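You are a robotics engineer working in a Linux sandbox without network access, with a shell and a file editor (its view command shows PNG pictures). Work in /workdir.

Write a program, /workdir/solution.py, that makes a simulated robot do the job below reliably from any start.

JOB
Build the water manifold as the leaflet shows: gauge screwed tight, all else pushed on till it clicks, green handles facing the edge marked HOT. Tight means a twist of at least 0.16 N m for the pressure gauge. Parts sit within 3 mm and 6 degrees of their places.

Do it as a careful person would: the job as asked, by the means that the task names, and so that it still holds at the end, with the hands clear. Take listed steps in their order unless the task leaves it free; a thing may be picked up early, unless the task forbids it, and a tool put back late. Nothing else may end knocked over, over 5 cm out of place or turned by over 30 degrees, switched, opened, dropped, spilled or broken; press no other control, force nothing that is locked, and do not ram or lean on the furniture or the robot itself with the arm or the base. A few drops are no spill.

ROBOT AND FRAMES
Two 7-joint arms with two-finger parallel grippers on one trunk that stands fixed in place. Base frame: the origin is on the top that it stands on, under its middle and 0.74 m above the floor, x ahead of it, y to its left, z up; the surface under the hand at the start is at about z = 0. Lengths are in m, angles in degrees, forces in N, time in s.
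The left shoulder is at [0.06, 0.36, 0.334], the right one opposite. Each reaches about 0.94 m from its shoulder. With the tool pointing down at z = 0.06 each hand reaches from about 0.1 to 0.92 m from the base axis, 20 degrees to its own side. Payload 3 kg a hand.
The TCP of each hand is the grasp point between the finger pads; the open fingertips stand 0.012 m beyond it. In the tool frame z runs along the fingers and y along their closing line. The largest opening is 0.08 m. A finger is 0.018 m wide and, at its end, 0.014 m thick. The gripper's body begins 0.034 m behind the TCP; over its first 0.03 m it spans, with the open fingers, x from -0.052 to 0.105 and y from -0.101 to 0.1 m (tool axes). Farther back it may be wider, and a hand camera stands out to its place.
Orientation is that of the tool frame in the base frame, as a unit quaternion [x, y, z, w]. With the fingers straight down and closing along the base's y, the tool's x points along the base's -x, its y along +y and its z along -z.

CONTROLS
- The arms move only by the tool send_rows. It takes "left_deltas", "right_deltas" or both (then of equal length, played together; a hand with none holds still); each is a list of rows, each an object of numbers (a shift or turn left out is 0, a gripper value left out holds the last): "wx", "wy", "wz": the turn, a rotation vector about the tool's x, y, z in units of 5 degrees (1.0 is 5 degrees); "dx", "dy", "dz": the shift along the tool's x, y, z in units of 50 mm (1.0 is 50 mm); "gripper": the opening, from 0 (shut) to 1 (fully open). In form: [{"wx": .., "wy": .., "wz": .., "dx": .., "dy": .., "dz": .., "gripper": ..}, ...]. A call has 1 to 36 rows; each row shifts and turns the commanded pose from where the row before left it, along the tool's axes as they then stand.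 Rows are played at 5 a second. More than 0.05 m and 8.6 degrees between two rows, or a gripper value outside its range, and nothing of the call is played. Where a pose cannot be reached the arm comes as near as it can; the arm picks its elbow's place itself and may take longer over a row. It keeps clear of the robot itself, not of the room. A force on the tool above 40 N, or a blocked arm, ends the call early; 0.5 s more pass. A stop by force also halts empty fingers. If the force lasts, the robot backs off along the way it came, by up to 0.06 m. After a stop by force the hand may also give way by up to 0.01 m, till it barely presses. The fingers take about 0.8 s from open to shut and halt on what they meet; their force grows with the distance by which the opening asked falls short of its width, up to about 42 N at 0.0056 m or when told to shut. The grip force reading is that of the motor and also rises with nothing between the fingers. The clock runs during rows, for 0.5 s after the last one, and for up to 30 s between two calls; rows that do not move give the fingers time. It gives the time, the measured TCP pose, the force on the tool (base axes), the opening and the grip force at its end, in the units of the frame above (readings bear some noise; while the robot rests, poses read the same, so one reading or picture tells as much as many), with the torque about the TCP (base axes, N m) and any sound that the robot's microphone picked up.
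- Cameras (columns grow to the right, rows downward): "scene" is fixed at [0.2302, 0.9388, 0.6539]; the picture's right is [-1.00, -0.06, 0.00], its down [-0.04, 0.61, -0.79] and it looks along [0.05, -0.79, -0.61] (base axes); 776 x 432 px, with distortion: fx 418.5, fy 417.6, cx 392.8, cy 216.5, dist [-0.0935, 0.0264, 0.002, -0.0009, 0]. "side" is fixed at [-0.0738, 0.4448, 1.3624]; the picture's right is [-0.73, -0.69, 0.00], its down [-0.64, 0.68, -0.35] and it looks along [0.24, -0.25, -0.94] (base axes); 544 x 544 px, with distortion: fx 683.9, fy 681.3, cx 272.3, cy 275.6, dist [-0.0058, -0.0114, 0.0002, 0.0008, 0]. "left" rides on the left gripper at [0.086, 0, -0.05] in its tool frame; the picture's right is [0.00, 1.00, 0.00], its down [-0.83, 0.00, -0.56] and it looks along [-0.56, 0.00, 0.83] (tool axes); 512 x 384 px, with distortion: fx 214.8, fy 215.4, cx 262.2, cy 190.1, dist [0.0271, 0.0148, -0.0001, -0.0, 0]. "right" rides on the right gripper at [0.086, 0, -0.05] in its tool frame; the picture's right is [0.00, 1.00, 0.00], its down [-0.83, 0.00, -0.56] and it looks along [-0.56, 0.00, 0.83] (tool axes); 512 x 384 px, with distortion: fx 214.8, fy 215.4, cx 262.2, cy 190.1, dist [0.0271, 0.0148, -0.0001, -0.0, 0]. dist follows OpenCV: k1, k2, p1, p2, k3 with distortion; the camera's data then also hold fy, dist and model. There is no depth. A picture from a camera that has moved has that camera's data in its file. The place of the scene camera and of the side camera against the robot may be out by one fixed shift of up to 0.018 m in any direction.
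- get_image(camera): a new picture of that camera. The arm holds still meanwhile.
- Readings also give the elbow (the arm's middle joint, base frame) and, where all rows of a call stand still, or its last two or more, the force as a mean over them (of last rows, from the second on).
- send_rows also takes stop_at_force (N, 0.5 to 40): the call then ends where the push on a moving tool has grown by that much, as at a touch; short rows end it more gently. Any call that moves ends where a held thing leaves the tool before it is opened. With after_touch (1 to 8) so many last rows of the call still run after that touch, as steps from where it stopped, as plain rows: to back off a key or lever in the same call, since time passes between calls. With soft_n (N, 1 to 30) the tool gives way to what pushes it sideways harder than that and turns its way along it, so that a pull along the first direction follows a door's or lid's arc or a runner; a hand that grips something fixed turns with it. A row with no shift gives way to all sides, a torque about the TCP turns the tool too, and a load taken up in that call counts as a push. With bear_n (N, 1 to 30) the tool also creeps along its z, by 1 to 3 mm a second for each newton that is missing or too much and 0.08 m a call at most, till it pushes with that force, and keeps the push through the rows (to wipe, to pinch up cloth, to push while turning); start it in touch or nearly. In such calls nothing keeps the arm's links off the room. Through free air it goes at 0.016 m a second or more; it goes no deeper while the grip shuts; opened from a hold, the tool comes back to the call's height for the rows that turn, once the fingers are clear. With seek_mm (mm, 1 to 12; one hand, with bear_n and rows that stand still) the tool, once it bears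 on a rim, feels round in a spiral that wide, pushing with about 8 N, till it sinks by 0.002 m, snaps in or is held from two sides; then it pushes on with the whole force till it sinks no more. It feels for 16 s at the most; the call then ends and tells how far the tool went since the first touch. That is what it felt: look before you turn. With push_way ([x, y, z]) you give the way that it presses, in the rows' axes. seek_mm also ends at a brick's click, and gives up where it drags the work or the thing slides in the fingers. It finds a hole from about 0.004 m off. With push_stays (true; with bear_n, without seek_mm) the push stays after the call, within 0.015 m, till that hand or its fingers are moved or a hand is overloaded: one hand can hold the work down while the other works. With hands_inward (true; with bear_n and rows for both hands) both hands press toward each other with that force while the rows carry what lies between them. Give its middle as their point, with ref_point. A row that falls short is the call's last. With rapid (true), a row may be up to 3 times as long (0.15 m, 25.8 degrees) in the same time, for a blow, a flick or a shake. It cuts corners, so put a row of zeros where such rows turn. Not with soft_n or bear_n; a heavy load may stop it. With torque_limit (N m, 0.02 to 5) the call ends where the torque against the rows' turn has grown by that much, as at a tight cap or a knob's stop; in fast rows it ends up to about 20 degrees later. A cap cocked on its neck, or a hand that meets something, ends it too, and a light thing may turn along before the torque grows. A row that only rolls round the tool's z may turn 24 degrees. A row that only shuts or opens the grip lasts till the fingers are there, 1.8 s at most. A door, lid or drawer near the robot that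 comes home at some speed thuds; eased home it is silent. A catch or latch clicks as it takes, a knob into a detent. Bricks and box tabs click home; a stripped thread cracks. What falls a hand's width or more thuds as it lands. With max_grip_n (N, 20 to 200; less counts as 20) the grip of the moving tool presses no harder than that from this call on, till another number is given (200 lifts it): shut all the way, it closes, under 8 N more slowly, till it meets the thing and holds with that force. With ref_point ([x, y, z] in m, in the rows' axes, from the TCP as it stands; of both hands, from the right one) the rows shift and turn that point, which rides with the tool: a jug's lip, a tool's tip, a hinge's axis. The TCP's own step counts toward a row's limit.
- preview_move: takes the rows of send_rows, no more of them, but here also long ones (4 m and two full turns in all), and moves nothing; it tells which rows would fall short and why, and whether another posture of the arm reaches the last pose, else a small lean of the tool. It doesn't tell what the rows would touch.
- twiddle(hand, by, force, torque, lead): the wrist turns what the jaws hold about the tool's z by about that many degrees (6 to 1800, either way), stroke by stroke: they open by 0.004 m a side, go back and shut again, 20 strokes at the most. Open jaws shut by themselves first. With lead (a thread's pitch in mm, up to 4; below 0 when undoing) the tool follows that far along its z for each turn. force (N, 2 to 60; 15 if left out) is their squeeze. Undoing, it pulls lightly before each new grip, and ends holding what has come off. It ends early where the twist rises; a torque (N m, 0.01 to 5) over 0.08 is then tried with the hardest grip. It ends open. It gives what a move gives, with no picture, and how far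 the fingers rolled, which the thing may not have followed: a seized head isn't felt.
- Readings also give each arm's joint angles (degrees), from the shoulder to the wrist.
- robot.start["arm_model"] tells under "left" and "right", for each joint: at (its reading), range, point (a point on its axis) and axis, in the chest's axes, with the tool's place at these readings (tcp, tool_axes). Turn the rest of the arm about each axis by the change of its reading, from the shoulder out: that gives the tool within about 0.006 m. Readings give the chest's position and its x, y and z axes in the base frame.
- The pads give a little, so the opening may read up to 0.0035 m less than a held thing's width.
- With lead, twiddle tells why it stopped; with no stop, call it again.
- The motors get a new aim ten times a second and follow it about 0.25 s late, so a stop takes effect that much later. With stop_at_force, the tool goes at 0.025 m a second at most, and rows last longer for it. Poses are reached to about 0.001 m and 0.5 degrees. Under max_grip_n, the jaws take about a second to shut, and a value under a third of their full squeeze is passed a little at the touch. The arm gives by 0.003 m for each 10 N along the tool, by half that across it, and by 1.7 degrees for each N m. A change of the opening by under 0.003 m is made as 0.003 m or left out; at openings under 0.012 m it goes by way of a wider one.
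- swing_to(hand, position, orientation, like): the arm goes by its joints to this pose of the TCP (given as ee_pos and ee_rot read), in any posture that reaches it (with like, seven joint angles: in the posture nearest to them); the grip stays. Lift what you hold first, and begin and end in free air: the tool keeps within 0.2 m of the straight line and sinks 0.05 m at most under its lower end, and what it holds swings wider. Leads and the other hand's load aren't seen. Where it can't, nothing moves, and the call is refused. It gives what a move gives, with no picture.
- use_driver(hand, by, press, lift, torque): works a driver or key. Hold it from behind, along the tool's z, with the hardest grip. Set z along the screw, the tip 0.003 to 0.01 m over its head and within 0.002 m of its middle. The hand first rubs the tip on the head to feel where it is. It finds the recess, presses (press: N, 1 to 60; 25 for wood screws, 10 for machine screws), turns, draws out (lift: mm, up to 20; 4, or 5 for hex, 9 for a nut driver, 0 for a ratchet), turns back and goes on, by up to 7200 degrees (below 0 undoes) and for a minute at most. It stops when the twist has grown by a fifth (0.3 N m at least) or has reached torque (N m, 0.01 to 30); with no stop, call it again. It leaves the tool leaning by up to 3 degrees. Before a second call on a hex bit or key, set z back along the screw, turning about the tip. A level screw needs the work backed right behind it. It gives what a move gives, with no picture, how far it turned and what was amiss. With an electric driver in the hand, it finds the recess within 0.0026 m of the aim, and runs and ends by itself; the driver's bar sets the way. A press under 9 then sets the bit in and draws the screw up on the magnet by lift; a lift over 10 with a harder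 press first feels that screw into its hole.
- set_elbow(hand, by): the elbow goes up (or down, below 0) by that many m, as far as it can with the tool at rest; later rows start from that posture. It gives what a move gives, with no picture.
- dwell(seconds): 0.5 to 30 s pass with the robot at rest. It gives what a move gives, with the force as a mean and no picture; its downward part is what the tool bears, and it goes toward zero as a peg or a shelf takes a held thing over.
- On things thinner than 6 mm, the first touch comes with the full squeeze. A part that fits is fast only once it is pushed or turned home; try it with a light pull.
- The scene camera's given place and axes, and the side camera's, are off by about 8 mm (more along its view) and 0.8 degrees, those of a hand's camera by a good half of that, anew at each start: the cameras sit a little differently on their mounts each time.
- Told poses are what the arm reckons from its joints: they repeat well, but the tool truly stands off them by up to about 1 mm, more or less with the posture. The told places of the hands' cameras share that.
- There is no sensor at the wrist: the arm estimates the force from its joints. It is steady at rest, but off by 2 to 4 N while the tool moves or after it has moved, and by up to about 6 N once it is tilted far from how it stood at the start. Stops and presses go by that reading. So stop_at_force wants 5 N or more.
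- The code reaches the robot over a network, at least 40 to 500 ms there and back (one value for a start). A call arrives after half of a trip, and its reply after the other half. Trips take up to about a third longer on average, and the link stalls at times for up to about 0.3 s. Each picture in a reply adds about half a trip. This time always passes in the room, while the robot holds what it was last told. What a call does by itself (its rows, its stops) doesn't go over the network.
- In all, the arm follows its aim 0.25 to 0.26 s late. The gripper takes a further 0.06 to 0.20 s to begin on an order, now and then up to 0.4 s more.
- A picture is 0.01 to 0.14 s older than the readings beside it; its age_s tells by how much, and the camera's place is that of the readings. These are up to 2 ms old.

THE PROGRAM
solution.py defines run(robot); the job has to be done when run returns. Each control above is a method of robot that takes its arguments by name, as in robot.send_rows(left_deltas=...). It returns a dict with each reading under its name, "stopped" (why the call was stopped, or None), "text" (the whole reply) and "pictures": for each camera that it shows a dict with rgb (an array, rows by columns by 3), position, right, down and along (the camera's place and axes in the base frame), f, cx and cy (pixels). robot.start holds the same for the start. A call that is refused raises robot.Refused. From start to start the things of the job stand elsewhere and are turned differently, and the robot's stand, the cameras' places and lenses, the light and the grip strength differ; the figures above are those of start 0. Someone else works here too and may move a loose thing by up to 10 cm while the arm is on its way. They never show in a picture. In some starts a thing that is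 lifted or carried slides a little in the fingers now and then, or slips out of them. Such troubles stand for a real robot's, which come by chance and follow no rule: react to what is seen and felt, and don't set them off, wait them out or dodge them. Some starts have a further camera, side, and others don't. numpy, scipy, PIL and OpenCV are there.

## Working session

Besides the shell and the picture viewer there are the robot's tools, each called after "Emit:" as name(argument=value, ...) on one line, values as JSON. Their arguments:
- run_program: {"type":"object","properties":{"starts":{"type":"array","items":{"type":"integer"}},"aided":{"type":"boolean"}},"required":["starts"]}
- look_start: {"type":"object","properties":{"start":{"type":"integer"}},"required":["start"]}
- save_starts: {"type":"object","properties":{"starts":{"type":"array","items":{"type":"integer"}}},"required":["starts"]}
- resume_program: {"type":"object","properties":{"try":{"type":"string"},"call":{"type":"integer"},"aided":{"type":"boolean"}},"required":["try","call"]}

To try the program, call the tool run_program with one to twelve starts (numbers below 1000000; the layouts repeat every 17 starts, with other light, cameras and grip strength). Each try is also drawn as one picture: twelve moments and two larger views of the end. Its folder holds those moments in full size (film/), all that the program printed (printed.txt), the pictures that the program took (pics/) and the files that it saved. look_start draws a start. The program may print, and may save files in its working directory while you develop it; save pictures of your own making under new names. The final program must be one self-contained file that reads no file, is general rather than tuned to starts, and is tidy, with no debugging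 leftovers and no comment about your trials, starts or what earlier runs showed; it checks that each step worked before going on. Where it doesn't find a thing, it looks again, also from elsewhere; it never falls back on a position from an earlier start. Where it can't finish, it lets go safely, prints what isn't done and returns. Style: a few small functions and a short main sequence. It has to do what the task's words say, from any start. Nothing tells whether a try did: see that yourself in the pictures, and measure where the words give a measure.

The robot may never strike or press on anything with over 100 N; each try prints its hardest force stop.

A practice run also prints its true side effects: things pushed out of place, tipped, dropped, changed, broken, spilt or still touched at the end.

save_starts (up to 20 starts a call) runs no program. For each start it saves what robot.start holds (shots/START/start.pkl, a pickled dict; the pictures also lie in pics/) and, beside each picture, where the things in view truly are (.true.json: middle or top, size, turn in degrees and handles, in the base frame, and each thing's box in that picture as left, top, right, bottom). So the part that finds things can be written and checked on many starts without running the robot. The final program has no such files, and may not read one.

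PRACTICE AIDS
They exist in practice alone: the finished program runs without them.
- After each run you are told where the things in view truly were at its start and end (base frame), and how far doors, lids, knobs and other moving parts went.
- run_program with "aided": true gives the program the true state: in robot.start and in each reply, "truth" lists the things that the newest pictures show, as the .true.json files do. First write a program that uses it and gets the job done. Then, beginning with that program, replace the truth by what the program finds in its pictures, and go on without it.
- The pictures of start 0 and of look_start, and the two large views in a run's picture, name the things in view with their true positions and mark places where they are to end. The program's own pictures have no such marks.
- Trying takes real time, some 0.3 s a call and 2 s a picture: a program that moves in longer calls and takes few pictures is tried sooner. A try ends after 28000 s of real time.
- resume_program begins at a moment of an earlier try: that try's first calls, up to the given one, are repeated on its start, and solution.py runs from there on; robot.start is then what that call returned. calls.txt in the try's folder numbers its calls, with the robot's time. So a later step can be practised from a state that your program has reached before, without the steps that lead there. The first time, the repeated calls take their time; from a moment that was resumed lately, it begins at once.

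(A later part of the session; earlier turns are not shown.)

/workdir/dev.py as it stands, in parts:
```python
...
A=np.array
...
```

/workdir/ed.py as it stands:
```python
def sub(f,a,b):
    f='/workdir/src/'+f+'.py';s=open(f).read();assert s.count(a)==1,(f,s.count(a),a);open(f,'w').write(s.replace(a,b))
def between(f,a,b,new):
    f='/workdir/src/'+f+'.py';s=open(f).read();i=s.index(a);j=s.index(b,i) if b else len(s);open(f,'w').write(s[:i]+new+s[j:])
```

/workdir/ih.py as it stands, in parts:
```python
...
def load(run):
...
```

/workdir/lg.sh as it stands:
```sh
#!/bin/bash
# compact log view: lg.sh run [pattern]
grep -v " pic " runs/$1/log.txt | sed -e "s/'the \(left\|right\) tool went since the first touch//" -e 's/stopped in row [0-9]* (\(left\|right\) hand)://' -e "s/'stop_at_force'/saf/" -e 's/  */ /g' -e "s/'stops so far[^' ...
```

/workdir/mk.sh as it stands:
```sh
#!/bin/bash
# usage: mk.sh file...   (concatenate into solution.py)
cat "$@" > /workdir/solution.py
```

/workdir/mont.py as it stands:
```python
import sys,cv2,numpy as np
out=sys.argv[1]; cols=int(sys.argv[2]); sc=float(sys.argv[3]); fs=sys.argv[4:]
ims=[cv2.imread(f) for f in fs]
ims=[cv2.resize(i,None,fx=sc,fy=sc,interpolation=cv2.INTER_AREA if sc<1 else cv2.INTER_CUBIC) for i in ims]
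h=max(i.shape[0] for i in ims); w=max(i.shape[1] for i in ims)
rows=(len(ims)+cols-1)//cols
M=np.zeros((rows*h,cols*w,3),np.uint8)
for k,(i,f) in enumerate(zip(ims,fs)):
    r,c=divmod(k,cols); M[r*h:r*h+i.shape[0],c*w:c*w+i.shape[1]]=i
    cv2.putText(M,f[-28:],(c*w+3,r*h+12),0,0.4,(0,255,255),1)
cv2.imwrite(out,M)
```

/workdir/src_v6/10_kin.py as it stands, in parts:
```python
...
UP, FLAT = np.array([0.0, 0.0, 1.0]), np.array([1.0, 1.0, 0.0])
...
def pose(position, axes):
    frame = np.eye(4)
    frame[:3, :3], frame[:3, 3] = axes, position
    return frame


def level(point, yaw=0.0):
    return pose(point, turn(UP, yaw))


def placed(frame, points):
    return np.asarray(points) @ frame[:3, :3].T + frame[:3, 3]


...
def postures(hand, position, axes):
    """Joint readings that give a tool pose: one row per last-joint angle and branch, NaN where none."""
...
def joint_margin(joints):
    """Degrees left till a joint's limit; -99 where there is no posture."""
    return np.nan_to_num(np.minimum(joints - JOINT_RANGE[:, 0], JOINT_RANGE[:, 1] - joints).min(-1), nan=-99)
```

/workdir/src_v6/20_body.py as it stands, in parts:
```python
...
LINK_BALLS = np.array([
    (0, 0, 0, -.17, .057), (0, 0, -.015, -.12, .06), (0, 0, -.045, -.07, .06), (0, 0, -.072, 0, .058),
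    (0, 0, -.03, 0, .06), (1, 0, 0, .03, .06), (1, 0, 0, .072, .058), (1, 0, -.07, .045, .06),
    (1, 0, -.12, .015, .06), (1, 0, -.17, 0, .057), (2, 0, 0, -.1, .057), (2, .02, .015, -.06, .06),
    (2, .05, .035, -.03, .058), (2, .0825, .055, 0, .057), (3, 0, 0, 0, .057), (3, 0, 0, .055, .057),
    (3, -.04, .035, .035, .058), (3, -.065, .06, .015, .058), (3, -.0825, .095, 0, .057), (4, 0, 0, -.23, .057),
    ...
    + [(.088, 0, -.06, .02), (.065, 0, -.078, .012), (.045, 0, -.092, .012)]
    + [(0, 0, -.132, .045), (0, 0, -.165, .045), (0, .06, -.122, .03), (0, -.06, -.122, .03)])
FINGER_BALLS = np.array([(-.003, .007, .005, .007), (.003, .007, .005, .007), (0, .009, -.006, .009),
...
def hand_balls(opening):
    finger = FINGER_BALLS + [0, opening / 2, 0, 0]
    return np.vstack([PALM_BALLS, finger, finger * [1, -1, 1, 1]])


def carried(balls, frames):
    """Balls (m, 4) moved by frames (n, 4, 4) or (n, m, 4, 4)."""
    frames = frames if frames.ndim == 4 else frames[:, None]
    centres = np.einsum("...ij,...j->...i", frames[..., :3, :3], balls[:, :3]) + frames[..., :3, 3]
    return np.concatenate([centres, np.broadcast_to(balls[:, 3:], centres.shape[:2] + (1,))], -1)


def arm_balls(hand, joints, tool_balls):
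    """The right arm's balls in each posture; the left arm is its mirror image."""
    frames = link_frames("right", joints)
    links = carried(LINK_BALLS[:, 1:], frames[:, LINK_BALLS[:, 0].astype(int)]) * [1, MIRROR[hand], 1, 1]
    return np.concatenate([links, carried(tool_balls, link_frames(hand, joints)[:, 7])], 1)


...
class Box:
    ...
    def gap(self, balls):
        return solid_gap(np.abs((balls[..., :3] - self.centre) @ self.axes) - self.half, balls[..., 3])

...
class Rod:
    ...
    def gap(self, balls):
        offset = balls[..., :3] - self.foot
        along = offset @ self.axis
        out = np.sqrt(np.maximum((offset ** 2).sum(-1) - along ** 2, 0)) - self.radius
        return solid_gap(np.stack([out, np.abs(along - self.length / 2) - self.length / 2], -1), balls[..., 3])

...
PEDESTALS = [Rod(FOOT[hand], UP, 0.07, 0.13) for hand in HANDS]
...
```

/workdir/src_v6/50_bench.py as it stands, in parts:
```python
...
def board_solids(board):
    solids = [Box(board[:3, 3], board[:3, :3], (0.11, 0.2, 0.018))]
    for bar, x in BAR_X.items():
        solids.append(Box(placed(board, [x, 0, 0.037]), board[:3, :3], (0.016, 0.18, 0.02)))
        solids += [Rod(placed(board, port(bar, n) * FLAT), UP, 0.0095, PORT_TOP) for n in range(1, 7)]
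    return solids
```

Emit:
run_program(starts=[5,6,7,11], aided=true)

```text
start 5: the program ran to its end; ended at 1291 s after 676 calls; force stops 0; side effects: none; picture: runs/027_start5/film.png
truly, at the start (base frame, m): copper hammer arrestor middle [0.235, -0.195, 0.053], turned -98.0 degrees; green-handled valve middle [0.113, -0.026, 0.03], turned -91.0 degrees; red pipe stub middle [0.23, 0.58, 0.05], turned -90.0 degrees; brass end stop middle [0.166, 0.399, 0.015], turned -109.0 degrees; green-handled valve middle [0.152, -0.094, 0.03], turned -103.0 degrees; red pipe stub middle [0.285, 0.53, 0.05], turned -90.0 degrees; green-handled valve middle [0.272, -0.063, 0.03], turned -81.0 degrees; red pipe stub middle [0.34, 0.58, 0.05], turned -90.0 degrees; brass end stop middle [0.295, 0.461, 0.015], turned -45.0 degrees; copper hammer arrestor middle [0.3, -0.195, 0.053], turned -98.0 degrees; green-handled valve middle [0.269, -0.131, 0.03], turned -95.0 degrees; blue pipe stub middle [0.23, 0.53, 0.05], turned -90.0 degrees; green-handled valve middle [0.383, -0.062, 0.03], turned -102.0 degrees; blue pipe stub middle [0.285, 0.58, 0.05], turned -90.0 degrees; green-handled valve middle [0.444, -0.121, 0.03], turned -94.0 degrees; blue pipe stub middle [0.34, 0.53, 0.05], turned -90.0 degrees
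truly, at the end (base frame, m): copper hammer arrestor middle [0.267, 0.335, 0.113], turned -113.0 degrees; green-handled valve middle [0.262, 0.161, 0.09], turned -91.0 degrees; red pipe stub middle [0.268, 0.103, 0.15], turned -135.0 degrees; brass end stop middle [0.267, 0.045, 0.075], turned 31.0 degrees; green-handled valve middle [0.262, 0.277, 0.09], turned -92.0 degrees; red pipe stub middle [0.268, 0.161, 0.15], turned -110.0 degrees; green-handled valve middle [0.358, 0.219, 0.09], turned -90.0 degrees; red pipe stub middle [0.268, 0.277, 0.15], turned -120.0 degrees; brass end stop middle [0.267, 0.219, 0.075], turned 75.0 degrees; copper hammer arrestor middle [0.363, 0.335, 0.113], turned -100.0 degrees; green-handled valve middle [0.261, 0.103, 0.09], turned -87.0 degrees; blue pipe stub middle [0.364, 0.161, 0.15], turned -150.0 degrees; green-handled valve middle [0.358, 0.161, 0.09], turned -90.0 degrees; blue pipe stub middle [0.364, 0.22, 0.15], turned -150.0 degrees; green-handled valve middle [0.358, 0.277, 0.09], turned -90.0 degrees; blue pipe stub middle [0.364, 0.277, 0.15], turned -150.0 degrees
Setback: the red stub slipped out of the left hand
Not done: nothing

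start 6: the program ran to its end; ended at 1163 s after 622 calls; force stops 0; side effects: none; picture: runs/027_start6/film.png
truly, at the start (base frame, m): copper hammer arrestor middle [0.235, -0.195, 0.053], turned -98.0 degrees; green-handled valve middle [0.099, 0.022, 0.03], turned -129.0 degrees; red pipe stub middle [0.23, 0.58, 0.05], turned -90.0 degrees; brass end stop middle [0.207, 0.459, 0.015], turned -119.0 degrees; green-handled valve middle [0.156, -0.124, 0.03], turned -117.0 degrees; red pipe stub middle [0.285, 0.53, 0.05], turned -90.0 degrees; green-handled valve middle [0.262, -0.048, 0.03], turned -77.0 degrees; red pipe stub middle [0.34, 0.58, 0.05], turned -90.0 degrees; brass end stop middle [0.261, 0.468, 0.015], turned -101.0 degrees; copper hammer arrestor middle [0.3, -0.195, 0.053], turned -98.0 degrees; green-handled valve middle [0.248, -0.135, 0.03], turned -100.0 degrees; blue pipe stub middle [0.23, 0.53, 0.05], turned -90.0 degrees; green-handled valve middle [0.347, -0.063, 0.03], turned -70.0 degrees; blue pipe stub middle [0.285, 0.58, 0.05], turned -90.0 degrees; green-handled valve middle [0.437, -0.086, 0.03], turned -69.0 degrees; blue pipe stub middle [0.34, 0.53, 0.05], turned -90.0 degrees
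truly, at the end (base frame, m): copper hammer arrestor middle [0.267, 0.335, 0.113], turned -113.0 degrees; green-handled valve middle [0.262, 0.277, 0.09], turned -89.0 degrees; red pipe stub middle [0.267, 0.102, 0.15], turned -135.0 degrees; brass end stop middle [0.267, 0.219, 0.075], turned 155.0 degrees; green-handled valve middle [0.358, 0.161, 0.09], turned -90.0 degrees; red pipe stub middle [0.268, 0.16, 0.15], turned -120.0 degrees; green-handled valve middle [0.262, 0.161, 0.09], turned -89.0 degrees; red pipe stub middle [0.268, 0.277, 0.15], turned -111.0 degrees; brass end stop middle [0.267, 0.045, 0.075], turned 168.0 degrees; copper hammer arrestor middle [0.363, 0.335, 0.113], turned -99.0 degrees; green-handled valve middle [0.261, 0.103, 0.09], turned -89.0 degrees; blue pipe stub middle [0.364, 0.16, 0.15], turned -135.0 degrees; green-handled valve middle [0.358, 0.219, 0.09], turned -93.0 degrees; blue pipe stub middle [0.364, 0.219, 0.15], turned -151.0 degrees; green-handled valve middle [0.358, 0.277, 0.09], turned -89.0 degrees; blue pipe stub middle [0.365, 0.276, 0.15], turned -150.0 degrees
Not done: nothing

start 7: the program ran to its end; ended at 1250 s after 631 calls; force stops 0; side effects: none; picture: runs/027_start7/film.png
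truly, at the start (base frame, m): copper hammer arrestor middle [0.235, -0.195, 0.053], turned -98.0 degrees; green-handled valve middle [0.096, 0.025, 0.03], turned -71.0 degrees; red pipe stub middle [0.23, 0.58, 0.05], turned -90.0 degrees; brass end stop middle [0.201, 0.446, 0.015], turned -130.0 degrees; green-handled valve middle [0.109, -0.105, 0.03], turned -117.0 degrees; red pipe stub middle [0.285, 0.53, 0.05], turned -90.0 degrees; green-handled valve middle [0.193, -0.052, 0.03], turned -121.0 degrees; red pipe stub middle [0.34, 0.58, 0.05], turned -90.0 degrees; brass end stop middle [0.26, 0.455, 0.015], turned -63.0 degrees; copper hammer arrestor middle [0.3, -0.195, 0.053], turned -98.0 degrees; green-handled valve middle [0.291, -0.058, 0.03], turned -77.0 degrees; blue pipe stub middle [0.23, 0.53, 0.05], turned -90.0 degrees; green-handled valve middle [0.392, -0.058, 0.03], turned -89.0 degrees; blue pipe stub middle [0.285, 0.58, 0.05], turned -90.0 degrees; green-handled valve middle [0.282, -0.12, 0.03], turned -68.0 degrees; blue pipe stub middle [0.34, 0.53, 0.05], turned -90.0 degrees
truly, at the end (base frame, m): copper hammer arrestor middle [0.267, 0.335, 0.113], turned -113.0 degrees; green-handled valve middle [0.262, 0.277, 0.09], turned -92.0 degrees; red pipe stub middle [0.267, 0.103, 0.15], turned -135.0 degrees; brass end stop middle [0.267, 0.219, 0.075], turned 163.0 degrees; green-handled valve middle [0.357, 0.161, 0.09], turned -90.0 degrees; red pipe stub middle [0.268, 0.161, 0.15], turned -120.0 degrees; green-handled valve middle [0.358, 0.219, 0.09], turned -91.0 degrees; red pipe stub middle [0.268, 0.277, 0.15], turned -111.0 degrees; brass end stop middle [0.267, 0.045, 0.075], turned 177.0 degrees; copper hammer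 arrestor middle [0.363, 0.335, 0.113], turned -99.0 degrees; green-handled valve middle [0.261, 0.103, 0.09], turned -89.0 degrees; blue pipe stub middle [0.363, 0.161, 0.15], turned -135.0 degrees; green-handled valve middle [0.358, 0.277, 0.09], turned -89.0 degrees; blue pipe stub middle [0.364, 0.219, 0.15], turned -150.0 degrees; green-handled valve middle [0.261, 0.161, 0.09], turned -89.0 degrees; blue pipe stub middle [0.364, 0.277, 0.15], turned -150.0 degrees
Setback: the left hand met something
Not done: nothing

start 11: the program ran to its end; ended at 1107 s after 615 calls; force stops 0; side effects: none; picture: runs/027_start11/film.png
truly, at the start (base frame, m): copper hammer arrestor middle [0.235, -0.195, 0.053], turned -98.0 degrees; green-handled valve middle [0.092, 0.02, 0.03], turned -95.0 degrees; red pipe stub middle [0.23, 0.58, 0.05], turned -90.0 degrees; brass end stop middle [0.193, 0.449, 0.015], turned -86.0 degrees; green-handled valve middle [0.187, -0.053, 0.03], turned -96.0 degrees; red pipe stub middle [0.285, 0.53, 0.05], turned -90.0 degrees; green-handled valve middle [0.286, -0.044, 0.03], turned -88.0 degrees; red pipe stub middle [0.34, 0.58, 0.05], turned -90.0 degrees; brass end stop middle [0.422, 0.427, 0.015], turned -97.0 degrees; copper hammer arrestor middle [0.3, -0.195, 0.053], turned -98.0 degrees; green-handled valve middle [0.242, -0.108, 0.03], turned -116.0 degrees; blue pipe stub middle [0.23, 0.53, 0.05], turned -90.0 degrees; green-handled valve middle [0.411, -0.066, 0.03], turned -56.0 degrees; blue pipe stub middle [0.285, 0.58, 0.05], turned -90.0 degrees; green-handled valve middle [0.316, -0.115, 0.03], turned -73.0 degrees; blue pipe stub middle [0.34, 0.53, 0.05], turned -90.0 degrees
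truly, at the end (base frame, m): copper hammer arrestor middle [0.267, 0.335, 0.113], turned -113.0 degrees; green-handled valve middle [0.262, 0.161, 0.09], turned -92.0 degrees; red pipe stub middle [0.268, 0.103, 0.15], turned -135.0 degrees; brass end stop middle [0.267, 0.045, 0.075], turned 179.0 degrees; green-handled valve middle [0.358, 0.277, 0.09], turned -92.0 degrees; red pipe stub middle [0.268, 0.161, 0.15], turned -120.0 degrees; green-handled valve middle [0.261, 0.277, 0.09], turned -88.0 degrees; red pipe stub middle [0.268, 0.277, 0.15], turned -130.0 degrees; brass end stop middle [0.363, 0.103, 0.075], turned -142.0 degrees; copper hammer arrestor middle [0.363, 0.335, 0.113], turned -99.0 degrees; green-handled valve middle [0.261, 0.103, 0.09], turned -91.0 degrees; blue pipe stub middle [0.364, 0.161, 0.15], turned -135.0 degrees; green-handled valve middle [0.358, 0.219, 0.09], turned -90.0 degrees; blue pipe stub middle [0.364, 0.218, 0.15], turned -151.0 degrees; green-handled valve middle [0.357, 0.161, 0.09], turned -94.0 degrees; blue pipe stub middle [0.365, 0.277, 0.15], turned -151.0 degrees
Not done: nothing
```

```bash
cd /workdir && for s in 5 6 7 11; do echo == $s; ./lg.sh 027_start$s 'SLID|TROUBLE|stick|correct|pushed False|REF|followed|put down|cpu|OFF|TREE|TW' 170; done
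```

```text
== 5
## TREE 6
## TREE 0
TW None ['stopped', 'text', 'time_s', 'chest position', 'chest axes', 'fingers rolled', 'strokes', 'truth', 'pictures']
TW the twist at the wrist rose to the torque asked for ['stopped', 'text', 'time_s', 'chest position', 'chest axes', 'fingers rolled', 'strokes', 'truth', 'pictures']
## TREE 28
## stick left arrestor
## TREE 5
## followed [0.166 0.428 0. ] 0.554 | est [163. 427.7 0. ] 90.0 true end stop [163. 428. 15.] -97.0 0
## TREE 1
## load arrestor SLID TRUE [ 6.1 1.7 -2.2] tilt 16
## TREE 31
## followed [0.184 0.406 0. ] 0.54 | est [181.5 405. 0. ] 90.0 true end stop [181. 405. 15.] -102.0 0
## TREE 25
## followed [0.181 0.435 0. ] 0.544 | est [179.6 434.7 0. ] 90.0 true end stop [180. 435. 15.] -99.0 0
## followed [0.18 0.465 0. ] 0.548 | est [178.4 464.6 0. ] 90.0 true end stop [179. 465. 15.] -98.0 0
## TREE 2
## put down [ 0.3 -0.195 0. ] 0.144
## followed [ 0.3 -0.195 0. ] 0.424 | est [ 297.9 -194.9 0. ] 90.0 true arrestor [ 300. -195. 53.] -100.0 0
## TREE 93
## TREE 28
## load valve SLID TRUE [-0.7 0.1 1.1] 0 tilt 2
## correct right valve on hot port 2
## TREE 13
## TROUBLE the red stub slipped out of the left hand 
cpu 187
== 6
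TW None ['stopped', 'text', 'time_s', 'chest position', 'chest axes', 'fingers rolled', 'strokes', 'truth', 'pictures']
TW the twist at the wrist rose to the torque asked for ['stopped', 'text', 'time_s', 'chest position', 'chest axes', 'fingers rolled', 'strokes', 'truth', 'pictures']
## OFF left [ 2. -1. -6. 151. -57. 24. -67.] [-16. 0. 17. -0. 0. -0. -0.]
## TREE 20
## correct right end stop on hot port 6
## stick left red stub
## TREE 22
## OFF left [-24. -2. -48. 141. -8. 85. 10.] [-12. 0. 12. -0. 0. -0. -0.]
## load red stub SLID TRUE [-0.5 0.1 0. ] tilt 3
## followed [0.236 0.45 0. ] 0.424 | est [237. 450.9 0. ] 90.0 true end stop [238. 452. 15.] -115.0 0
## put down [0.339 0.58 0. ] 0.122
## followed [0.339 0.58 0. ] 0.413 | est [340.1 579.9 0. ] 90.0 true ipe stub [341. 580. 50.] -80.0 0
## TREE 2
## correct left valve on cold port 3
## TREE 4
## TREE 2
## TREE 34
## TREE 4
cpu 174
== 7
## TREE 10
TW None ['stopped', 'text', 'time_s', 'chest position', 'chest axes', 'fingers rolled', 'strokes', 'truth', 'pictures']
TW the twist at the wrist rose to the torque asked for ['stopped', 'text', 'time_s', 'chest position', 'chest axes', 'fingers rolled', 'strokes', 'truth', 'pictures']
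## OFF left [-49. -2. 34. 138. -2. 73. -5.] [ 18. 0. -18. 0. -1. -0. 1.]
## OFF left [ -5. -1. 22. 158. 127. -11. -16.] [ 13. -0. -13. 0. 0. 0. -1.]
## stick left red stub
## TREE 7
## followed [0.23 0.439 0. ] 0.358 | est [228.8 433.4 0. ] 90.0 true end stop [229. 433. 15.] -135.0 0
## put down [0.339 0.581 0. ] 0.125
## followed [0.339 0.581 0. ] 0.369 | est [339.6 581.8 0. ] 90.0 true ipe stub [340. 581. 50.] -80.0 0
## TREE 13
## TROUBLE the left hand met something 
## TREE 17
## TREE 0
## correct right end stop on hot port 3
## TREE 0
## TREE 8
## TREE 2
## load valve SLID TRUE [-1.1 1.9 -1.3] -15 tilt 1
## correct right valve on hot port 2
## correct right valve on hot port 2
## OFF right [129. -3. -84. 147. 0. 63. 7.] [-12. 2. 12. 0. 2. -0. -1.]
## load valve SLID TRUE [-1.9 -0.3 -0.1] 1 tilt 0
## TREE 0
## TREE 19
cpu 169
== 11
TW None ['stopped', 'text', 'time_s', 'chest position', 'chest axes', 'fingers rolled', 'strokes', 'truth', 'pictures']
TW the twist at the wrist rose to the torque asked for ['stopped', 'text', 'time_s', 'chest position', 'chest axes', 'fingers rolled', 'strokes', 'truth', 'pictures']
## OFF left [-11. -0. 33. 150. 43. 47. 41.] [ 12. 0. -12. -0. -0. 0. -0.]
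## OFF left [ -9. -2. 40. 150. 43. 49. 43.] [ 15. 0. -15. 0. -1. -0. 1.]
## TREE 1
## stick left red stub
## followed [0.222 0.441 0. ] 0.454 | est [223.9 441. 0. ] 90.0 true end stop [224. 441. 15.] -90.0 0
## put down [0.34 0.58 0. ] 0.098
## followed [0.34 0.58 0. ] 0.378 | est [341.1 579.7 0. ] 90.0 true ipe stub [341. 580. 50.] -100.0 0
## TREE 5
## TREE 37
## OFF left [ -19. 3. 5. 141. -137. -22. -138.] [ 12. -0. -12. 0. 2. -0. -1.]
## OFF left [ -17. 0. 11. 137. -132. -21. -128.] [ 15. -0. -14. -0. -1. -0. 1.]
## OFF left [ -16. -2. 17. 132. -128. -19. -119.] [ 17. 0. -16. -0. -2. 0. 1.]
## correct left valve on cold port 2
## OFF right [ 87. -1. -47. 144. -2. 37. -13.] [-16. 0. 16. -0. 1. 0. -0.]
## correct right valve on cold port 4
## TREE 6
## correct right valve on hot port 4
## TREE 18
cpu 165
```

View /workdir/runs/027_start7/film.png

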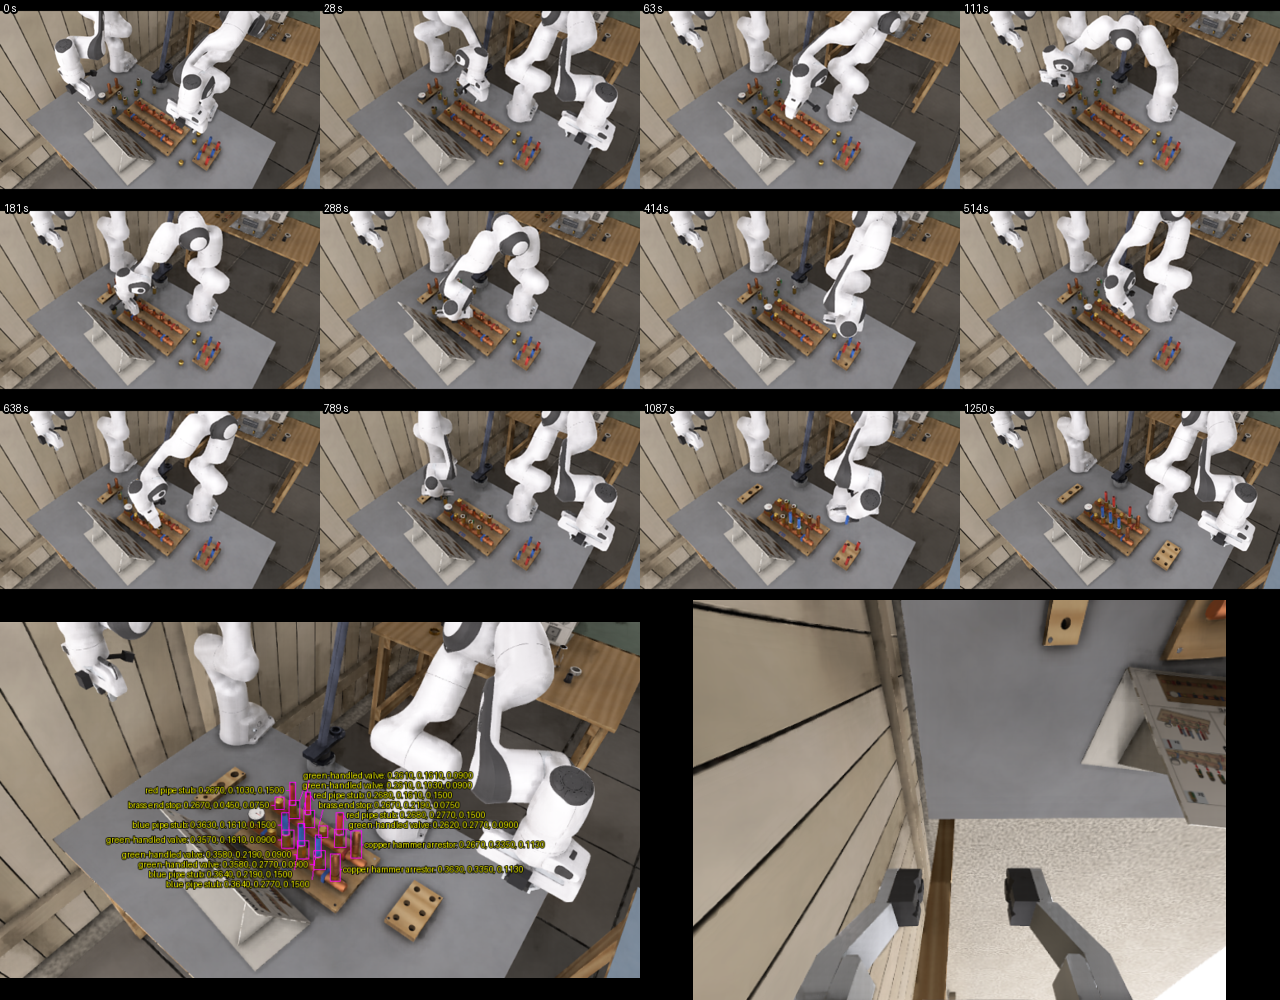

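```bash
cd /workdir && ./lg.sh 027_start7 | grep -n -B14 -A16 "met something"; echo; ./lg.sh 027_start5 | grep -n -B8 -A12 "slipped"
```

```text
75-## followed [0.23 0.439 0. ] 0.358 | est [228.8 433.4 0. ] 90.0 true end stop [229. 433. 15.] -135.0 0
76-## shift red stub 1.0 0.0 0.355 0.347
77-## load red stub TRUE [ 0.8 -0.1 0.1] tilt 0
78-## put down [0.339 0.581 0. ] 0.125
79-156 send l {saf: 12} t431 [339.3 581.5 114.8] F [-2.1 3.9 -0.8] w 0.0152 35.5 
80-157 send l {saf: 6} t435 [339.9 581.7 84.6] F [-2.4 1.9 -0.3] w 0.0152 35.3 [' FORCE']
81-158 send l g0.40 t436 [339.9 581.7 84.6] F [-2.5 2.4 -1. ] w 0.032 0.1 
82-159 send l {saf: 24} t440 [339.8 581.7 154.9] F [-2. 3. -1.9] w 0.032 0.1 
83-## followed [0.339 0.581 0. ] 0.369 | est [339.6 581.8 0. ] 90.0 true ipe stub [340. 581. 50.] -80.0 0
84-161 send l g0.52 t442 [339.8 581.7 154.6] F [-2.1 3.1 -2.2] w 0.0424 0.1 
85-## TREE 13
86-## hover end stop 0.427 [0.229 0.433 0. ] | est [229.3 433.6 0. ] 90.0 true end stop [229. 433. 15.] -135.0 0
87-165 send l t450 [229.6 433.5 89.7] F [-1.7 2. -1.8] w 0.0424 0.1 
88-166 send l {saf: 12} t454 [229.1 434.3 24.3] F [-0.9 2. -0.8] w 0.0424 0.1 [' FORCE']
89:## TROUBLE the left hand met something 
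90-167 send l {saf: 24} t457 [228.8 434.2 74.4] F [-1.2 2.6 -3.2] w 0.0424 0.0 
91-168 send l g0.52 t458 [229. 434.2 74.3] F [-1.3 2.7 -3.3] w 0.0424 0.0 
92-## TREE 17
93-## hover end stop 0.355 [0.229 0.434 0. ] | est [228.6 433.7 0. ] 90.0 true end stop [229. 433. 15.] -135.0 0
94-176 send l t474 [229. 433.4 89.8] F [-0.7 1.7 0.2] w 0.0424 0.0 
95-177 send l {saf: 12} t478 [228.4 433.5 20. ] F [-0.7 2. 0.8] w 0.0424 0.1 
96-178 send l g0.00 t480 [228.3 433.5 20.1] F [-0.9 2.3 0.8] w 0.0264 36.0 
97-179 send l {saf: 12} t483 [228. 433.8 89.9] F [-1.4 2.3 -2.5] w 0.0264 36.0 
98-## fit left end stop on hot port 3
99-## TREE 0
100-## shift end stop 1.5 0.0 0.39 0.337
101-## load end stop TRUE [0.8 0.5 0.1] tilt 0
102-190 send l {saf: 12} t502 [266.7 220.1 103. ] F [-1.3 0.8 -0.8] w 0.0264 36.0 
103-191 send l t503 [266.8 220.1 98. ] F [-1.5 1.4 0.3] w 0.0264 36.2 
104-192 send l t504 [266.5 219.7 93.4] F [-1.3 0.6 -0.5] w 0.0264 36.0 
105-193 send l t506 [266.4 219.6 87.8] F [-0.9 2.3 0.4] w 0.0264 36.3 

391-596 send l g0.40 t1142 [267.3 276.7 186.1] F [-0.4 0.1 0.8] w 0.0321 0.1 
392-597 send l {saf: 24} t1145 [268. 277.2 238.1] F [-1.3 -0.2 -0.2] w 0.0321 0.1 
393-598 send l g0.40 t1146 [268.1 277.1 238. ] F [-1.4 -0.1 0. ] w 0.0321 0.0 
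394-## hover red stub 0.355 [0.285 0.53 0. ] | est [284.6 529.6 0. ] 90.0 true ipe stub [285. 530. 50.] -90.0 0
395-602 send l t1152 [285.1 529.2 140.2] F [-1.1 -0.1 1.1] w 0.0321 0.1 
396-603 send l {saf: 12} t1155 [284.3 529. 85.5] F [-0.6 0. 1.7] w 0.0321 0.0 
397-604 send l g0.00 t1156 [284.2 529.1 85.5] F [-0.7 0.3 1.7] w 0.0151 33.0 
398-605 send l {saf: 12} t1158 [285.3 529.6 129.7] F [-1.3 0.4 1.2] w 0.0 24.1 [' the held thing left the tool']
399:## TROUBLE the red stub slipped out of the left hand 
400-## frames red stub 11965
401-## rough red stub 0.336 [0.286 0.53 0.05 ] 0.0
402-## frames red stub 17448
403-## found red stub 0.318 mid [286.1 531.2 50. ] axis [0. 0. 1.] x [1. 0. 0.]
404-## found red stub 0.221 mid [312. 550.7 58.8] axis [-0.53 -0.41 0.74] x [-0.57 -0.48 -0.67]
405-## found red stub 0.218 mid [286.1 530.9 69. ] axis [0. 0. 1.] x [1. 0. 0.]
406-## found red stub 0.194 mid [303.8 547.2 66.2] axis [-0.48 -0.44 0.76] x [-0.58 -0.49 -0.65]
407-## odd []
408-620 send l g0.40 t1208 [303.5 550.1 137.3] F [-1. -0.7 1.3] w 0.0319 0.0 
409-## hover red stub 0.357 [0.286 0.531 0. ] | est [284.9 530.2 0. ] 90.0 true ipe stub [286. 531. 50.] -80.0 0
410-624 send l t1212 [285. 529.9 140. ] F [-1.1 0.1 1.1] w 0.0319 0.1 
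411-625 send l {saf: 12} t1215 [284.9 529.6 84.9] F [0. 0.9 1.4] w 0.0319 0.0 
```

```bash
cd /workdir && ls runs/027_start7 && grep -n "^16[2-7] " runs/027_start7/calls.txt | cut -c1-400; grep -n "pic" runs/027_start7/log.txt | sed -n 1,200p | grep -E ":16[0-9] "; cat dev.py | head -50
```

```text
calls.txt
film
film.png
log.txt
pics
printed.txt
solution.py
truth.pkl
162:162 445.9 s swing_to
163:163 448.6 s swing_to
164:164 448.9 s get_image
165:165 450.2 s send_rows
166:166 454.1 s send_rows
167:167 457.0 s send_rows
112:160 pic 30 left
116:164 pic 31 left
import glob
exec(''.join(open(f).read() for f in sorted(glob.glob('/workdir/src/[0-8]*.py'))))
np.set_printoptions(suppress=True,linewidth=200,precision=3)
A=np.array
import json,types,pickle,time
MOUNT=None
def load_run(d,skip0=True):
    global MOUNT
    st=pickle.load(open('/workdir/shots/0/start.pkl','rb'));p=st['pictures']['right']
    MOUNT=pose([.0864,0,-.0505],np.transpose([[0,1,0],[-.827,0,-.562],[-.562,0,.827]]))
    arms={h:types.SimpleNamespace(hand=h,mount_error=np.zeros(6),casts=[],opening=.08,tool=None,load=None) for h in HANDS};P=[]
    for f in sorted(glob.glob(d+'/pics/*t.png')):
        if skip0 and '/000_' in f:continue
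        j=json.load(open(f[:-4]+'.json'));j['rgb']=cv2.imread(f)[:,:,::-1];a=arms[f[:-4].split('_')[-1]]
        a.tool=pose(j['position'],np.transpose([j['right'],j['down'],j['along']]))@np.linalg.inv(MOUNT)
        P.append(Picture(j,a));P[-1].name=f
    return arms,P
def show(ims,cols,name='a',sc=1):
    ims=[np.dstack([i]*3)*255 if i.ndim==2 else (i[...,::-1]*118 if i.dtype!=np.uint8 else i) for i in ims]
    h=max(i.shape[0] for i in ims)+1;w=max(i.shape[1] for i in ims)+1;M=np.zeros((h*((len(ims)+cols-1)//cols),w*cols,3),'u1')
    for k,i in enumerate(ims):r,c=divmod(k,cols);M[r*h:r*h+i.shape[0],c*w:c*w+i.shape[1]]=i.clip(0,255)
    cv2.imwrite(f'/workdir/v/{name}.png',cv2.resize(M,None,fx=sc,fy=sc,interpolation=cv2.INTER_AREA if sc<1 else cv2.INTER_NEAREST))
def truth(s):
    import fake;return fake.Fake(s%17,globals()).start['truth']
def overlay(p,lines,centre,half=60,sc=4,dots=()):
    c=p.project(centre).round().astype(int);M=np.float32([[sc,0,-(c[0]-half)*sc],[0,sc,-(c[1]-half)*sc]])
    im=cv2.warpAffine((p.rgb[...,::-1]*118).clip(0,255).astype('u1'),M,(2*half*sc,2*half*sc),flags=cv2.INTER_CUBIC)
    for l in lines:
        u=(p.project(l)-c+half)*sc
        if np.abs(u).max()<9000:cv2.polylines(im,[(u*16).astype(np.int32)],False,(255,255,0),1,cv2.LINE_AA,4)
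    for d,col in dots:
        for u in ((p.project(d)-c+half)*sc).reshape(-1,2):cv2.circle(im,tuple(int(x) for x in u.clip(-99,9999)),1,col,-1)
    return im
def circ(F,z,r):
    t=np.linspace(0,2*np.pi,50);return placed(F,np.c_[r*np.cos(t),r*np.sin(t),z+0*t])
E11=np.r_[A([9.06,.81,8.54])/1e3,np.radians([.21,-.02,.3])]
```

```bash
cd /workdir && ls runs/027_start7/pics | sed -n 60,76p; ls runs/027_start7/film; head -5 runs/027_start7/calls.txt
```

```text
166_left.png
171_left.json
171_left.png
176_left.json
176_left.png
183_left.json
183_left.png
189_left.json
189_left.png
193_left.json
193_left.png
205_left.json
205_left.png
220_left.json
220_left.png
235_right.json
235_right.png
00_0s.png
01_28s.png
02_63s.png
03_111s.png
04_181s.png
05_288s.png
06_414s.png
07_514s.png
08_638s.png
09_789s.png
10_1087s.png
11_1250s.png
1 1.9 s swing_to
2 3.7 s swing_to
3 4.0 s get_image
4 6.0 s swing_to
5 6.4 s get_image
```

```bash
cd /workdir && ls runs/027_start7/pics | grep png | sed -n 28,40p | tr '\n' ' '; python mont.py v/a.png 2 1.2 runs/027_start7/pics/166_left.png runs/027_start7/pics/171_left.png runs/027_start7/pics/176_left.png runs/027_start7/pics/183_left.png; cat runs/027_start7/pics/171_left.json | head -c 700
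```

```text
137_left.png 152_left.png 166_left.png 171_left.png 176_left.png 183_left.png 189_left.png 193_left.png 205_left.png 220_left.png 235_right.png 248_right.png 260_right.png {"position": [0.1887, 0.436, 0.2354], "right": [-0.5003, 0.8659, 0.0033], "down": [0.8504, 0.492, -0.186], "along": [-0.1627, -0.0902, -0.9826], "f": 214.8, "cx": 262.2, "cy": 190.1, "fy": 215.4, "dist": [0.0271, 0.0148, -0.0001, -0.0, 0], "model": "radial", "age_s": 0.019}
```

View /workdir/v/a.png

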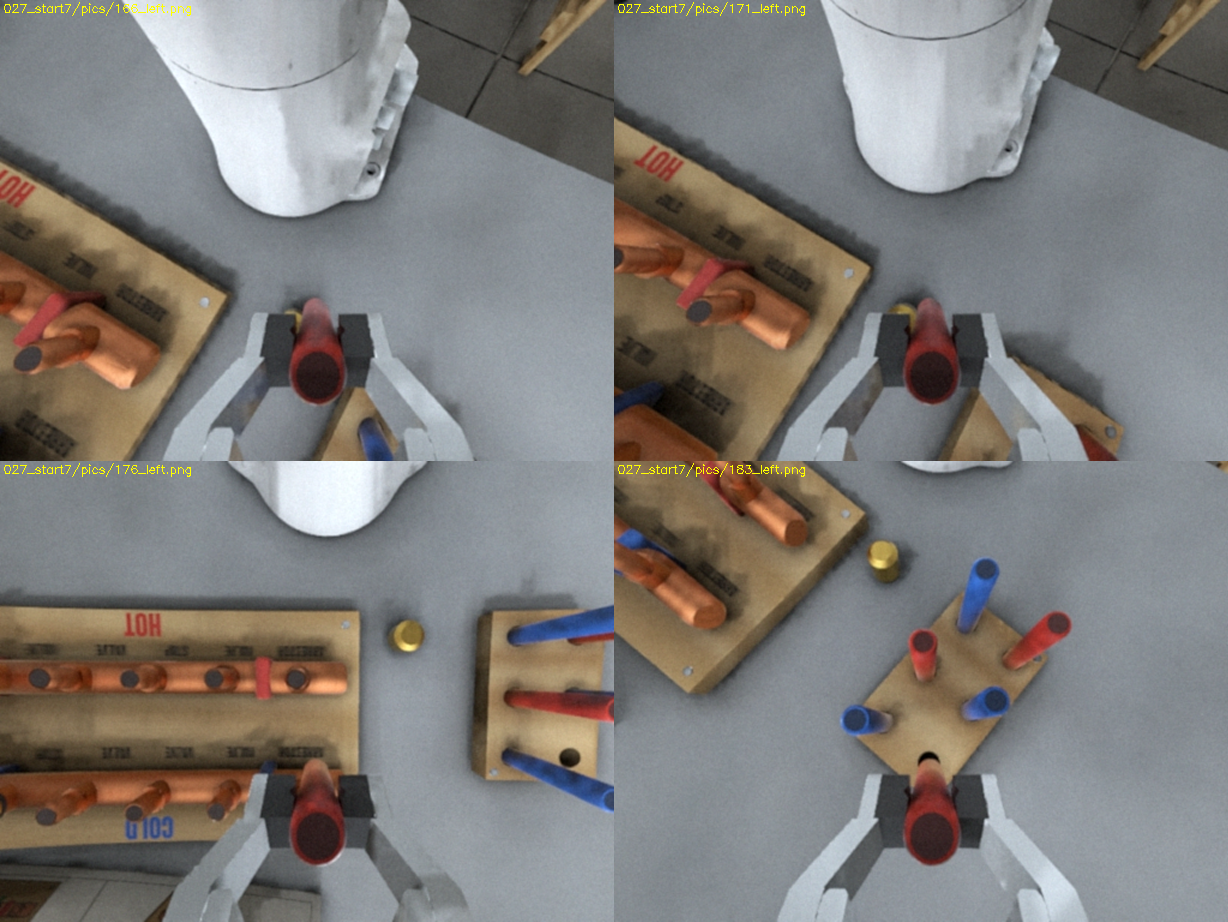

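```bash
cd /workdir && cat > t22.py <<'E'
from dev import *
import sys
run,pic=sys.argv[1:3]; pos=A(list(map(float,sys.argv[3:6])))/1e3; op=float(sys.argv[6])
MOUNT=pose([.0864,0,-.0505],np.transpose([[0,1,0],[-.827,0,-.562],[-.562,0,.827]]))
j=json.load(open(f'runs/{run}/pics/{pic}.json'))
tool=pose(j['position'],np.transpose([j['right'],j['down'],j['along']]))@inverse(MOUNT)
print(tool)
tool[:3,3]=pos
B=carried(hand_balls(op),tool[None])[0]
board=level([.315,.19,0])
sol={'board%d'%i:s for i,s in enumerate(board_solids(board))}
for x in (.23,.285,.34):
  for y in (.53,.58): sol['stub%.3f %.2f'%(x,y)]=Rod(A([x,y,0]),UP,.008,.1)
sol['ped']=PEDESTALS[1]
for n,s in sol.items():
  g=s.gap(B[:,None]); 
  if g.min()<.02: print(n,g.min(),hand_balls(op)[g.argmin()], 'in tool', placed(inverse(tool), s.foot+s.length*UP) if isinstance(s,Rod) else '')
P=postures('left',pos,tool[:3,:3]);P=P[joint_margin(P)>3]
for q in P[::4]:
  b=arm_balls('left',q[None],hand_balls(op))[0]
  print(q.round(), min((s.gap(b[10:len(LINK_BALLS),None]).min().round(3),n) for n,s in sol.items()))
E
python t22.py 027_start7 193_left 229.1 434.3 24.3 .0424; python mont.py v/a.png 2 1.2 runs/027_start7/pics/193_left.png runs/027_start7/pics/205_left.png
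```

```text
[[-0.295 -0.941 -0.167  0.229]
 [-0.814  0.339 -0.472  0.434]
 [ 0.501 -0.003 -0.865  0.089]
 [ 0.     0.     0.     1.   ]]
stub0.230 0.53 0.004587675702753105 [ 0.     0.02  -0.1    0.031] in tool [-0.04   0.031 -0.111]
stub0.285 0.53 0.010162266364231343 [ 0.     0.    -0.132  0.045] in tool [-0.056 -0.02  -0.12 ]
[ -49.   36.    3.  144. -159.  -30. -177.] (np.float64(0.014), 'stub0.285 0.58')
[-108.  -80.  110.  167.   95.  104.  -25.] (np.float64(0.05), 'stub0.285 0.53')
[ 26.  16. -48. 170.  60.  39. -13.] (np.float64(0.05), 'stub0.285 0.53')
[-136.   50.   61.  169.  -68.   48.   71.] (np.float64(0.05), 'stub0.285 0.53')
[-141.  -22.  121.  169.   66.   46.  -17.] (np.float64(0.05), 'stub0.285 0.53')
[  44.  -50. -119.  169.  -68.   48.   71.] (np.float64(0.05), 'stub0.285 0.53')
```

View /workdir/v/a.png

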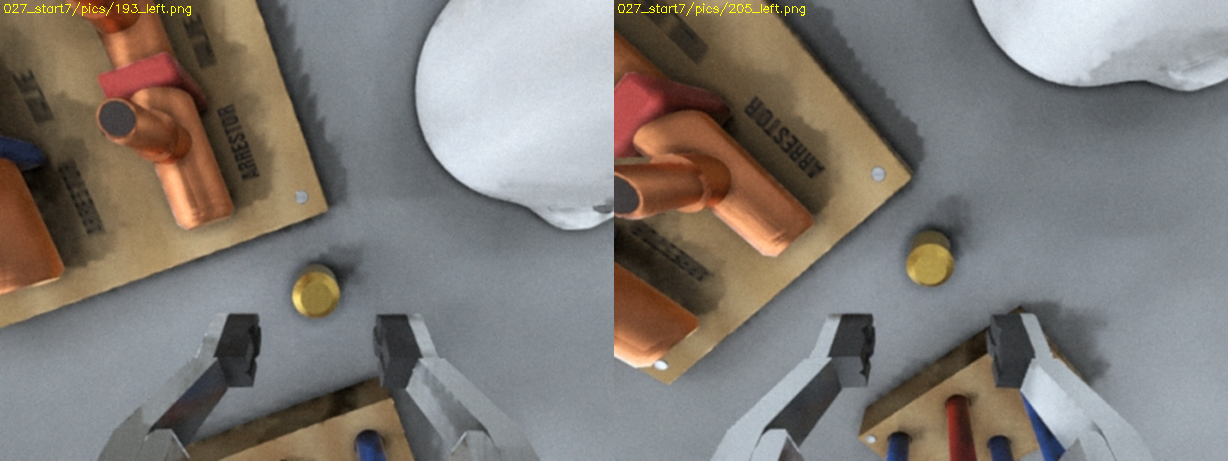

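```bash
cd /workdir && python - <<'E'
from ed import *
sub('20_body',"""    + [(0, 0, -.132, .045),""","""    + [(x * (.034 - abs(y) / 9), y, -.114, .011) for x in (-1, 1) for y in np.linspace(-.054, .054, 7)]
    + [(0, 0, -.132, .045),""")
E
python t22.py 027_start7 193_left 229.1 434.3 24.3 .0424 | grep stub0.2..\ 0.53\ ; cat tplan.py short.py | head -70
```

```text
stub0.230 0.53 -0.0031755799048527236 [-0.03   0.036 -0.114  0.011] in tool [-0.04   0.031 -0.111]
stub0.285 0.53 0.006702565289108318 [-0.032 -0.018 -0.114  0.011] in tool [-0.056 -0.02  -0.12 ]
from dev import *
import fake,sys
def note(*a,**k):pass
import dev;dev.note=note
def world(s):
    r=fake.Fake(s,globals());b=Bench(r);b.unseen=[]
    for a in b.arms.values():a.board=level(A([.315,.19,0]));a.read(r.put(a.hand,PARKED[a.hand]))
    R=turn(UP,0)@turn([0,1,0],30);L=pickle.load(open('leaf.pkl','rb'))
    b.fixtures=board_solids(b.board)+[Box(*L[s]) if s in L else Box(A([.5,.2,0])+R@[.06,0,.155],R,(.064,.17,.155))]
    for t in r.start['truth']:
        k=next(k for k in KINDS if all(w in t['name'] for w in k.name.split()));R=turn(UP,t['yaw']-90)
        b.loose.append(Part(k,pose(A(t['centre'])*[1,1,0]-.0055*R[:,0]*(k is VALVE),R)))
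    b.loose.append(Part(GAUGE,level(A([.37,-.195,.008]))))
    if b.missing(STOP):b.loose.append(Part(STOP,level(A([.42,.45,0]))))
    b.holes=[Part(p.kind,p.frame) for p in b.loose if p.kind not in(VALVE,STOP)]
    b.racks=[Box(p.foot*[1,1,0],np.eye(3),(.028,.028,.02)) for p in b.holes]
    return b
def att(T):
    R=T[:3,:3];return round(np.degrees(np.arctan2(-R[0,1],R[1,1]))),round(np.degrees(np.arcsin(R[2,0])))
def held(m):return Part(m.part.kind,inverse(m.grasp.tool)@m.part.frame)
def sim(b,steps,o):
    for places in steps:
      for _ in range(12):
        left=[p for p in places if not p.done]
        if not left:break
        parts=[p for p in b.loose if p.kind is places[0].kind];seats=[partial(seat,place=p) for p in left];m=plan(b,parts,seats)
        if m:
            ld=held(m);b.forget(m.part);ss=[(seat(m.arm,ld,p,m.grasp.joints),k,p) for k,p in enumerate(left)];st,_,pl=min((s for s in ss if s[0]),key=lambda s:s[0].cost+s[1])
            o.append(f'{m.arm.hand[0]}{pl.bar[0]}{pl.number}{att(m.grasp.tool)}>{att(st.tool)}'.replace(' ','')+(f'[{m.grasp.cost:.1f},{st.cost:.1f}]' if max(m.grasp.cost,st.cost)>2.5 else ''))
            pl.part=Part(pl.kind,pl.frame(b.board));pl.done=True;m.arm.joints=st.joints;m.arm.other.joints=PARKED[m.arm.other.hand];continue
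        m=plan_aside(b,parts,parts[0].foot)
        if m:
            ld=held(m);b.forget(m.part);st=m.goal(m.arm,ld,near=m.grasp.joints);p=Part(ld.kind,st.tool@ld.frame)
            if 80<p.tilt<120:
                F=ld.kind.at_rest(90,heading(p.frame[:3,2]),ld.kind.length/2)@level(np.zeros(3),65);p=Part(ld.kind,shifted(F,p.middle*FLAT))
            b.loose.append(p);o.append(f'REST{m.arm.hand[0]}{att(m.grasp.tool)}>{att(st.tool)}@{(p.foot[:2]*1e3).round()}t{p.tilt:.0f}'.replace(' ',''));continue
        part=parts[0];sticks=[x for x in b.loose if x is not part and x.kind.length>=.1]
        m=plan(b,sticks,[partial(shove,part=part,ways=(ways:=ways_out(b,part,seats)))])
        if not m:o.append(f'FAIL {(part.foot*1e3).round()}');b.forget(part);left[0].done=True;continue
        ld=held(m);b.forget(m.part);o.append(f'STICK {m.arm.hand[0]} {ld.kind.name}{att(m.grasp.tool)} {(part.foot[:2]*1e3).round()}');j=m.grasp.joints
        for _ in range(12):
            st=shove(m.arm,ld,part,ways,j)
            if not st:o.append('stuck');break
            w=unit(st.track[-1][:3,3]-st.tool[:3,3]);part.frame=shifted(part.frame,w*STRIDE);j=st.joints;a=st.tool[:3,:3]@ld.frame[:3,2]
            o.append(f'>{heading(w):.0f}{att(st.tool)}t{angle_between(a,UP):.0f}f{a@w:.1f}c{st.cost:.1f}'.replace(' ',''))
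            if plan(b,[part],seats):break
            ways=ways_out(b,part,seats)
        o.append(f'{(part.foot[:2]*1e3).round()}');b.loose.append(m.part)
if __name__=='__main__':
  n=int(sys.argv[1])
  for s in map(int,sys.argv[2:]):
    b=world(s);o=[];t=time.time();sim(b,b.steps[:n],o)
    print(s,round(time.time()-t),' '.join(o),flush=True)
import sys,re
for l in sys.stdin:
    print(re.sub(r'\b[lr][ch]\d\(-?\d+,-?\d+\)>\(-?\d+,-?\d+\)(?!\[) ?','.',l).strip())
```

```bash
cd /workdir && (timeout 560 python tplan.py 7 0 2 4 6 8 10 12 14 16 | python short.py > o1.txt &  timeout 560 python tplan.py 7 1 3 5 7 9 11 13 15 | python short.py > o2.txt; wait); cat o1.txt o2.txt | cut -c1-420
```

```text
0 92 ..lh6(120,-15)>(1,-15)[3.1,2.6] STICK l arrestor(0, 30) [167. 455.] >105(15,45)t15f-0.0c4.5 [159. 484.] lh3(-110,-15)>(2,-15)[4.1,4.6] ..............
2 19 ...lh6(80,15)>(-15,15)[4.3,2.8] ..............
4 25 ..lh6(110,0)>(-17,0)[3.2,2.1] lh3(-110,-15)>(15,-15)[4.7,4.5] ..............
6 127 ..lh6(70,0)>(-9,0)[3.6,2.3] STICK l red stub(30, 42) [207. 459.] >-15(30,45)t3f0.0c3.7 [236. 451.] lh3(70,15)>(-21,15)[4.8,4.5] .....lh5(-45,-15)>(-35,-15)[0.7,4.4] ........
8 142 ..lh6(110,0)>(-10,0)[4.0,2.2] STICK l red stub(30, 42) [212. 462.] >-15(30,45)t3f0.0c3.6 [241. 454.] lh3(70,15)>(-15,15)[4.8,4.5] ..............
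10 128 ..lh6(110,-15)>(0,-15)[3.0,2.6] STICK l arrestor(0, 30) [160. 440.] >75(-15,60)t30f0.0c5.9 [168. 469.] lh3(-100,-15)>(15,-15)[3.9,4.5] ..............
1 19 ...lh6(130,-15)>(-5,-15)[3.4,2.5] ..............
3 20 ...lh6(70,15)>(-16,15)[5.1,2.9] ..............
5 68 ...STICK l arrestor(0, 15) [166. 399.] >90(0,45)t30f0.0c11.1 >75(-15,45)t30f0.0c7.9 [174. 458.] lh6(-110,-15)>(14,-15)[4.5,2.9] ..............
7 107 ..lh6(120,-15)>(3,-15)[2.9,2.6] STICK l red stub(30, 42) [201. 446.] >0(45,45)t3f0.0c3.8 [231. 446.] lh3(70,15)>(-10,15)[4.6,4.5] ..............
9 28 ...lh6(70,15)>(-26,15)[4.4,2.7] ..............
11 117 ...STICK l red stub(30, 42) [193. 449.] >-15(30,45)t3f0.0c3.9 [222. 441.] lh6(70,15)>(-24,15)[4.5,2.8] ..............
13 121 ...STICK r arrestor(0, 30) [160. 459.] >90(-30,60)t30f-0.3c4.9 [160. 489.] lh6(-170,-15)>(-1,-15)[4.0,2.5] ..............
```

```bash
cd /workdir && ./mk.sh src/[0-9]*.py
```

```text
(no output)
```

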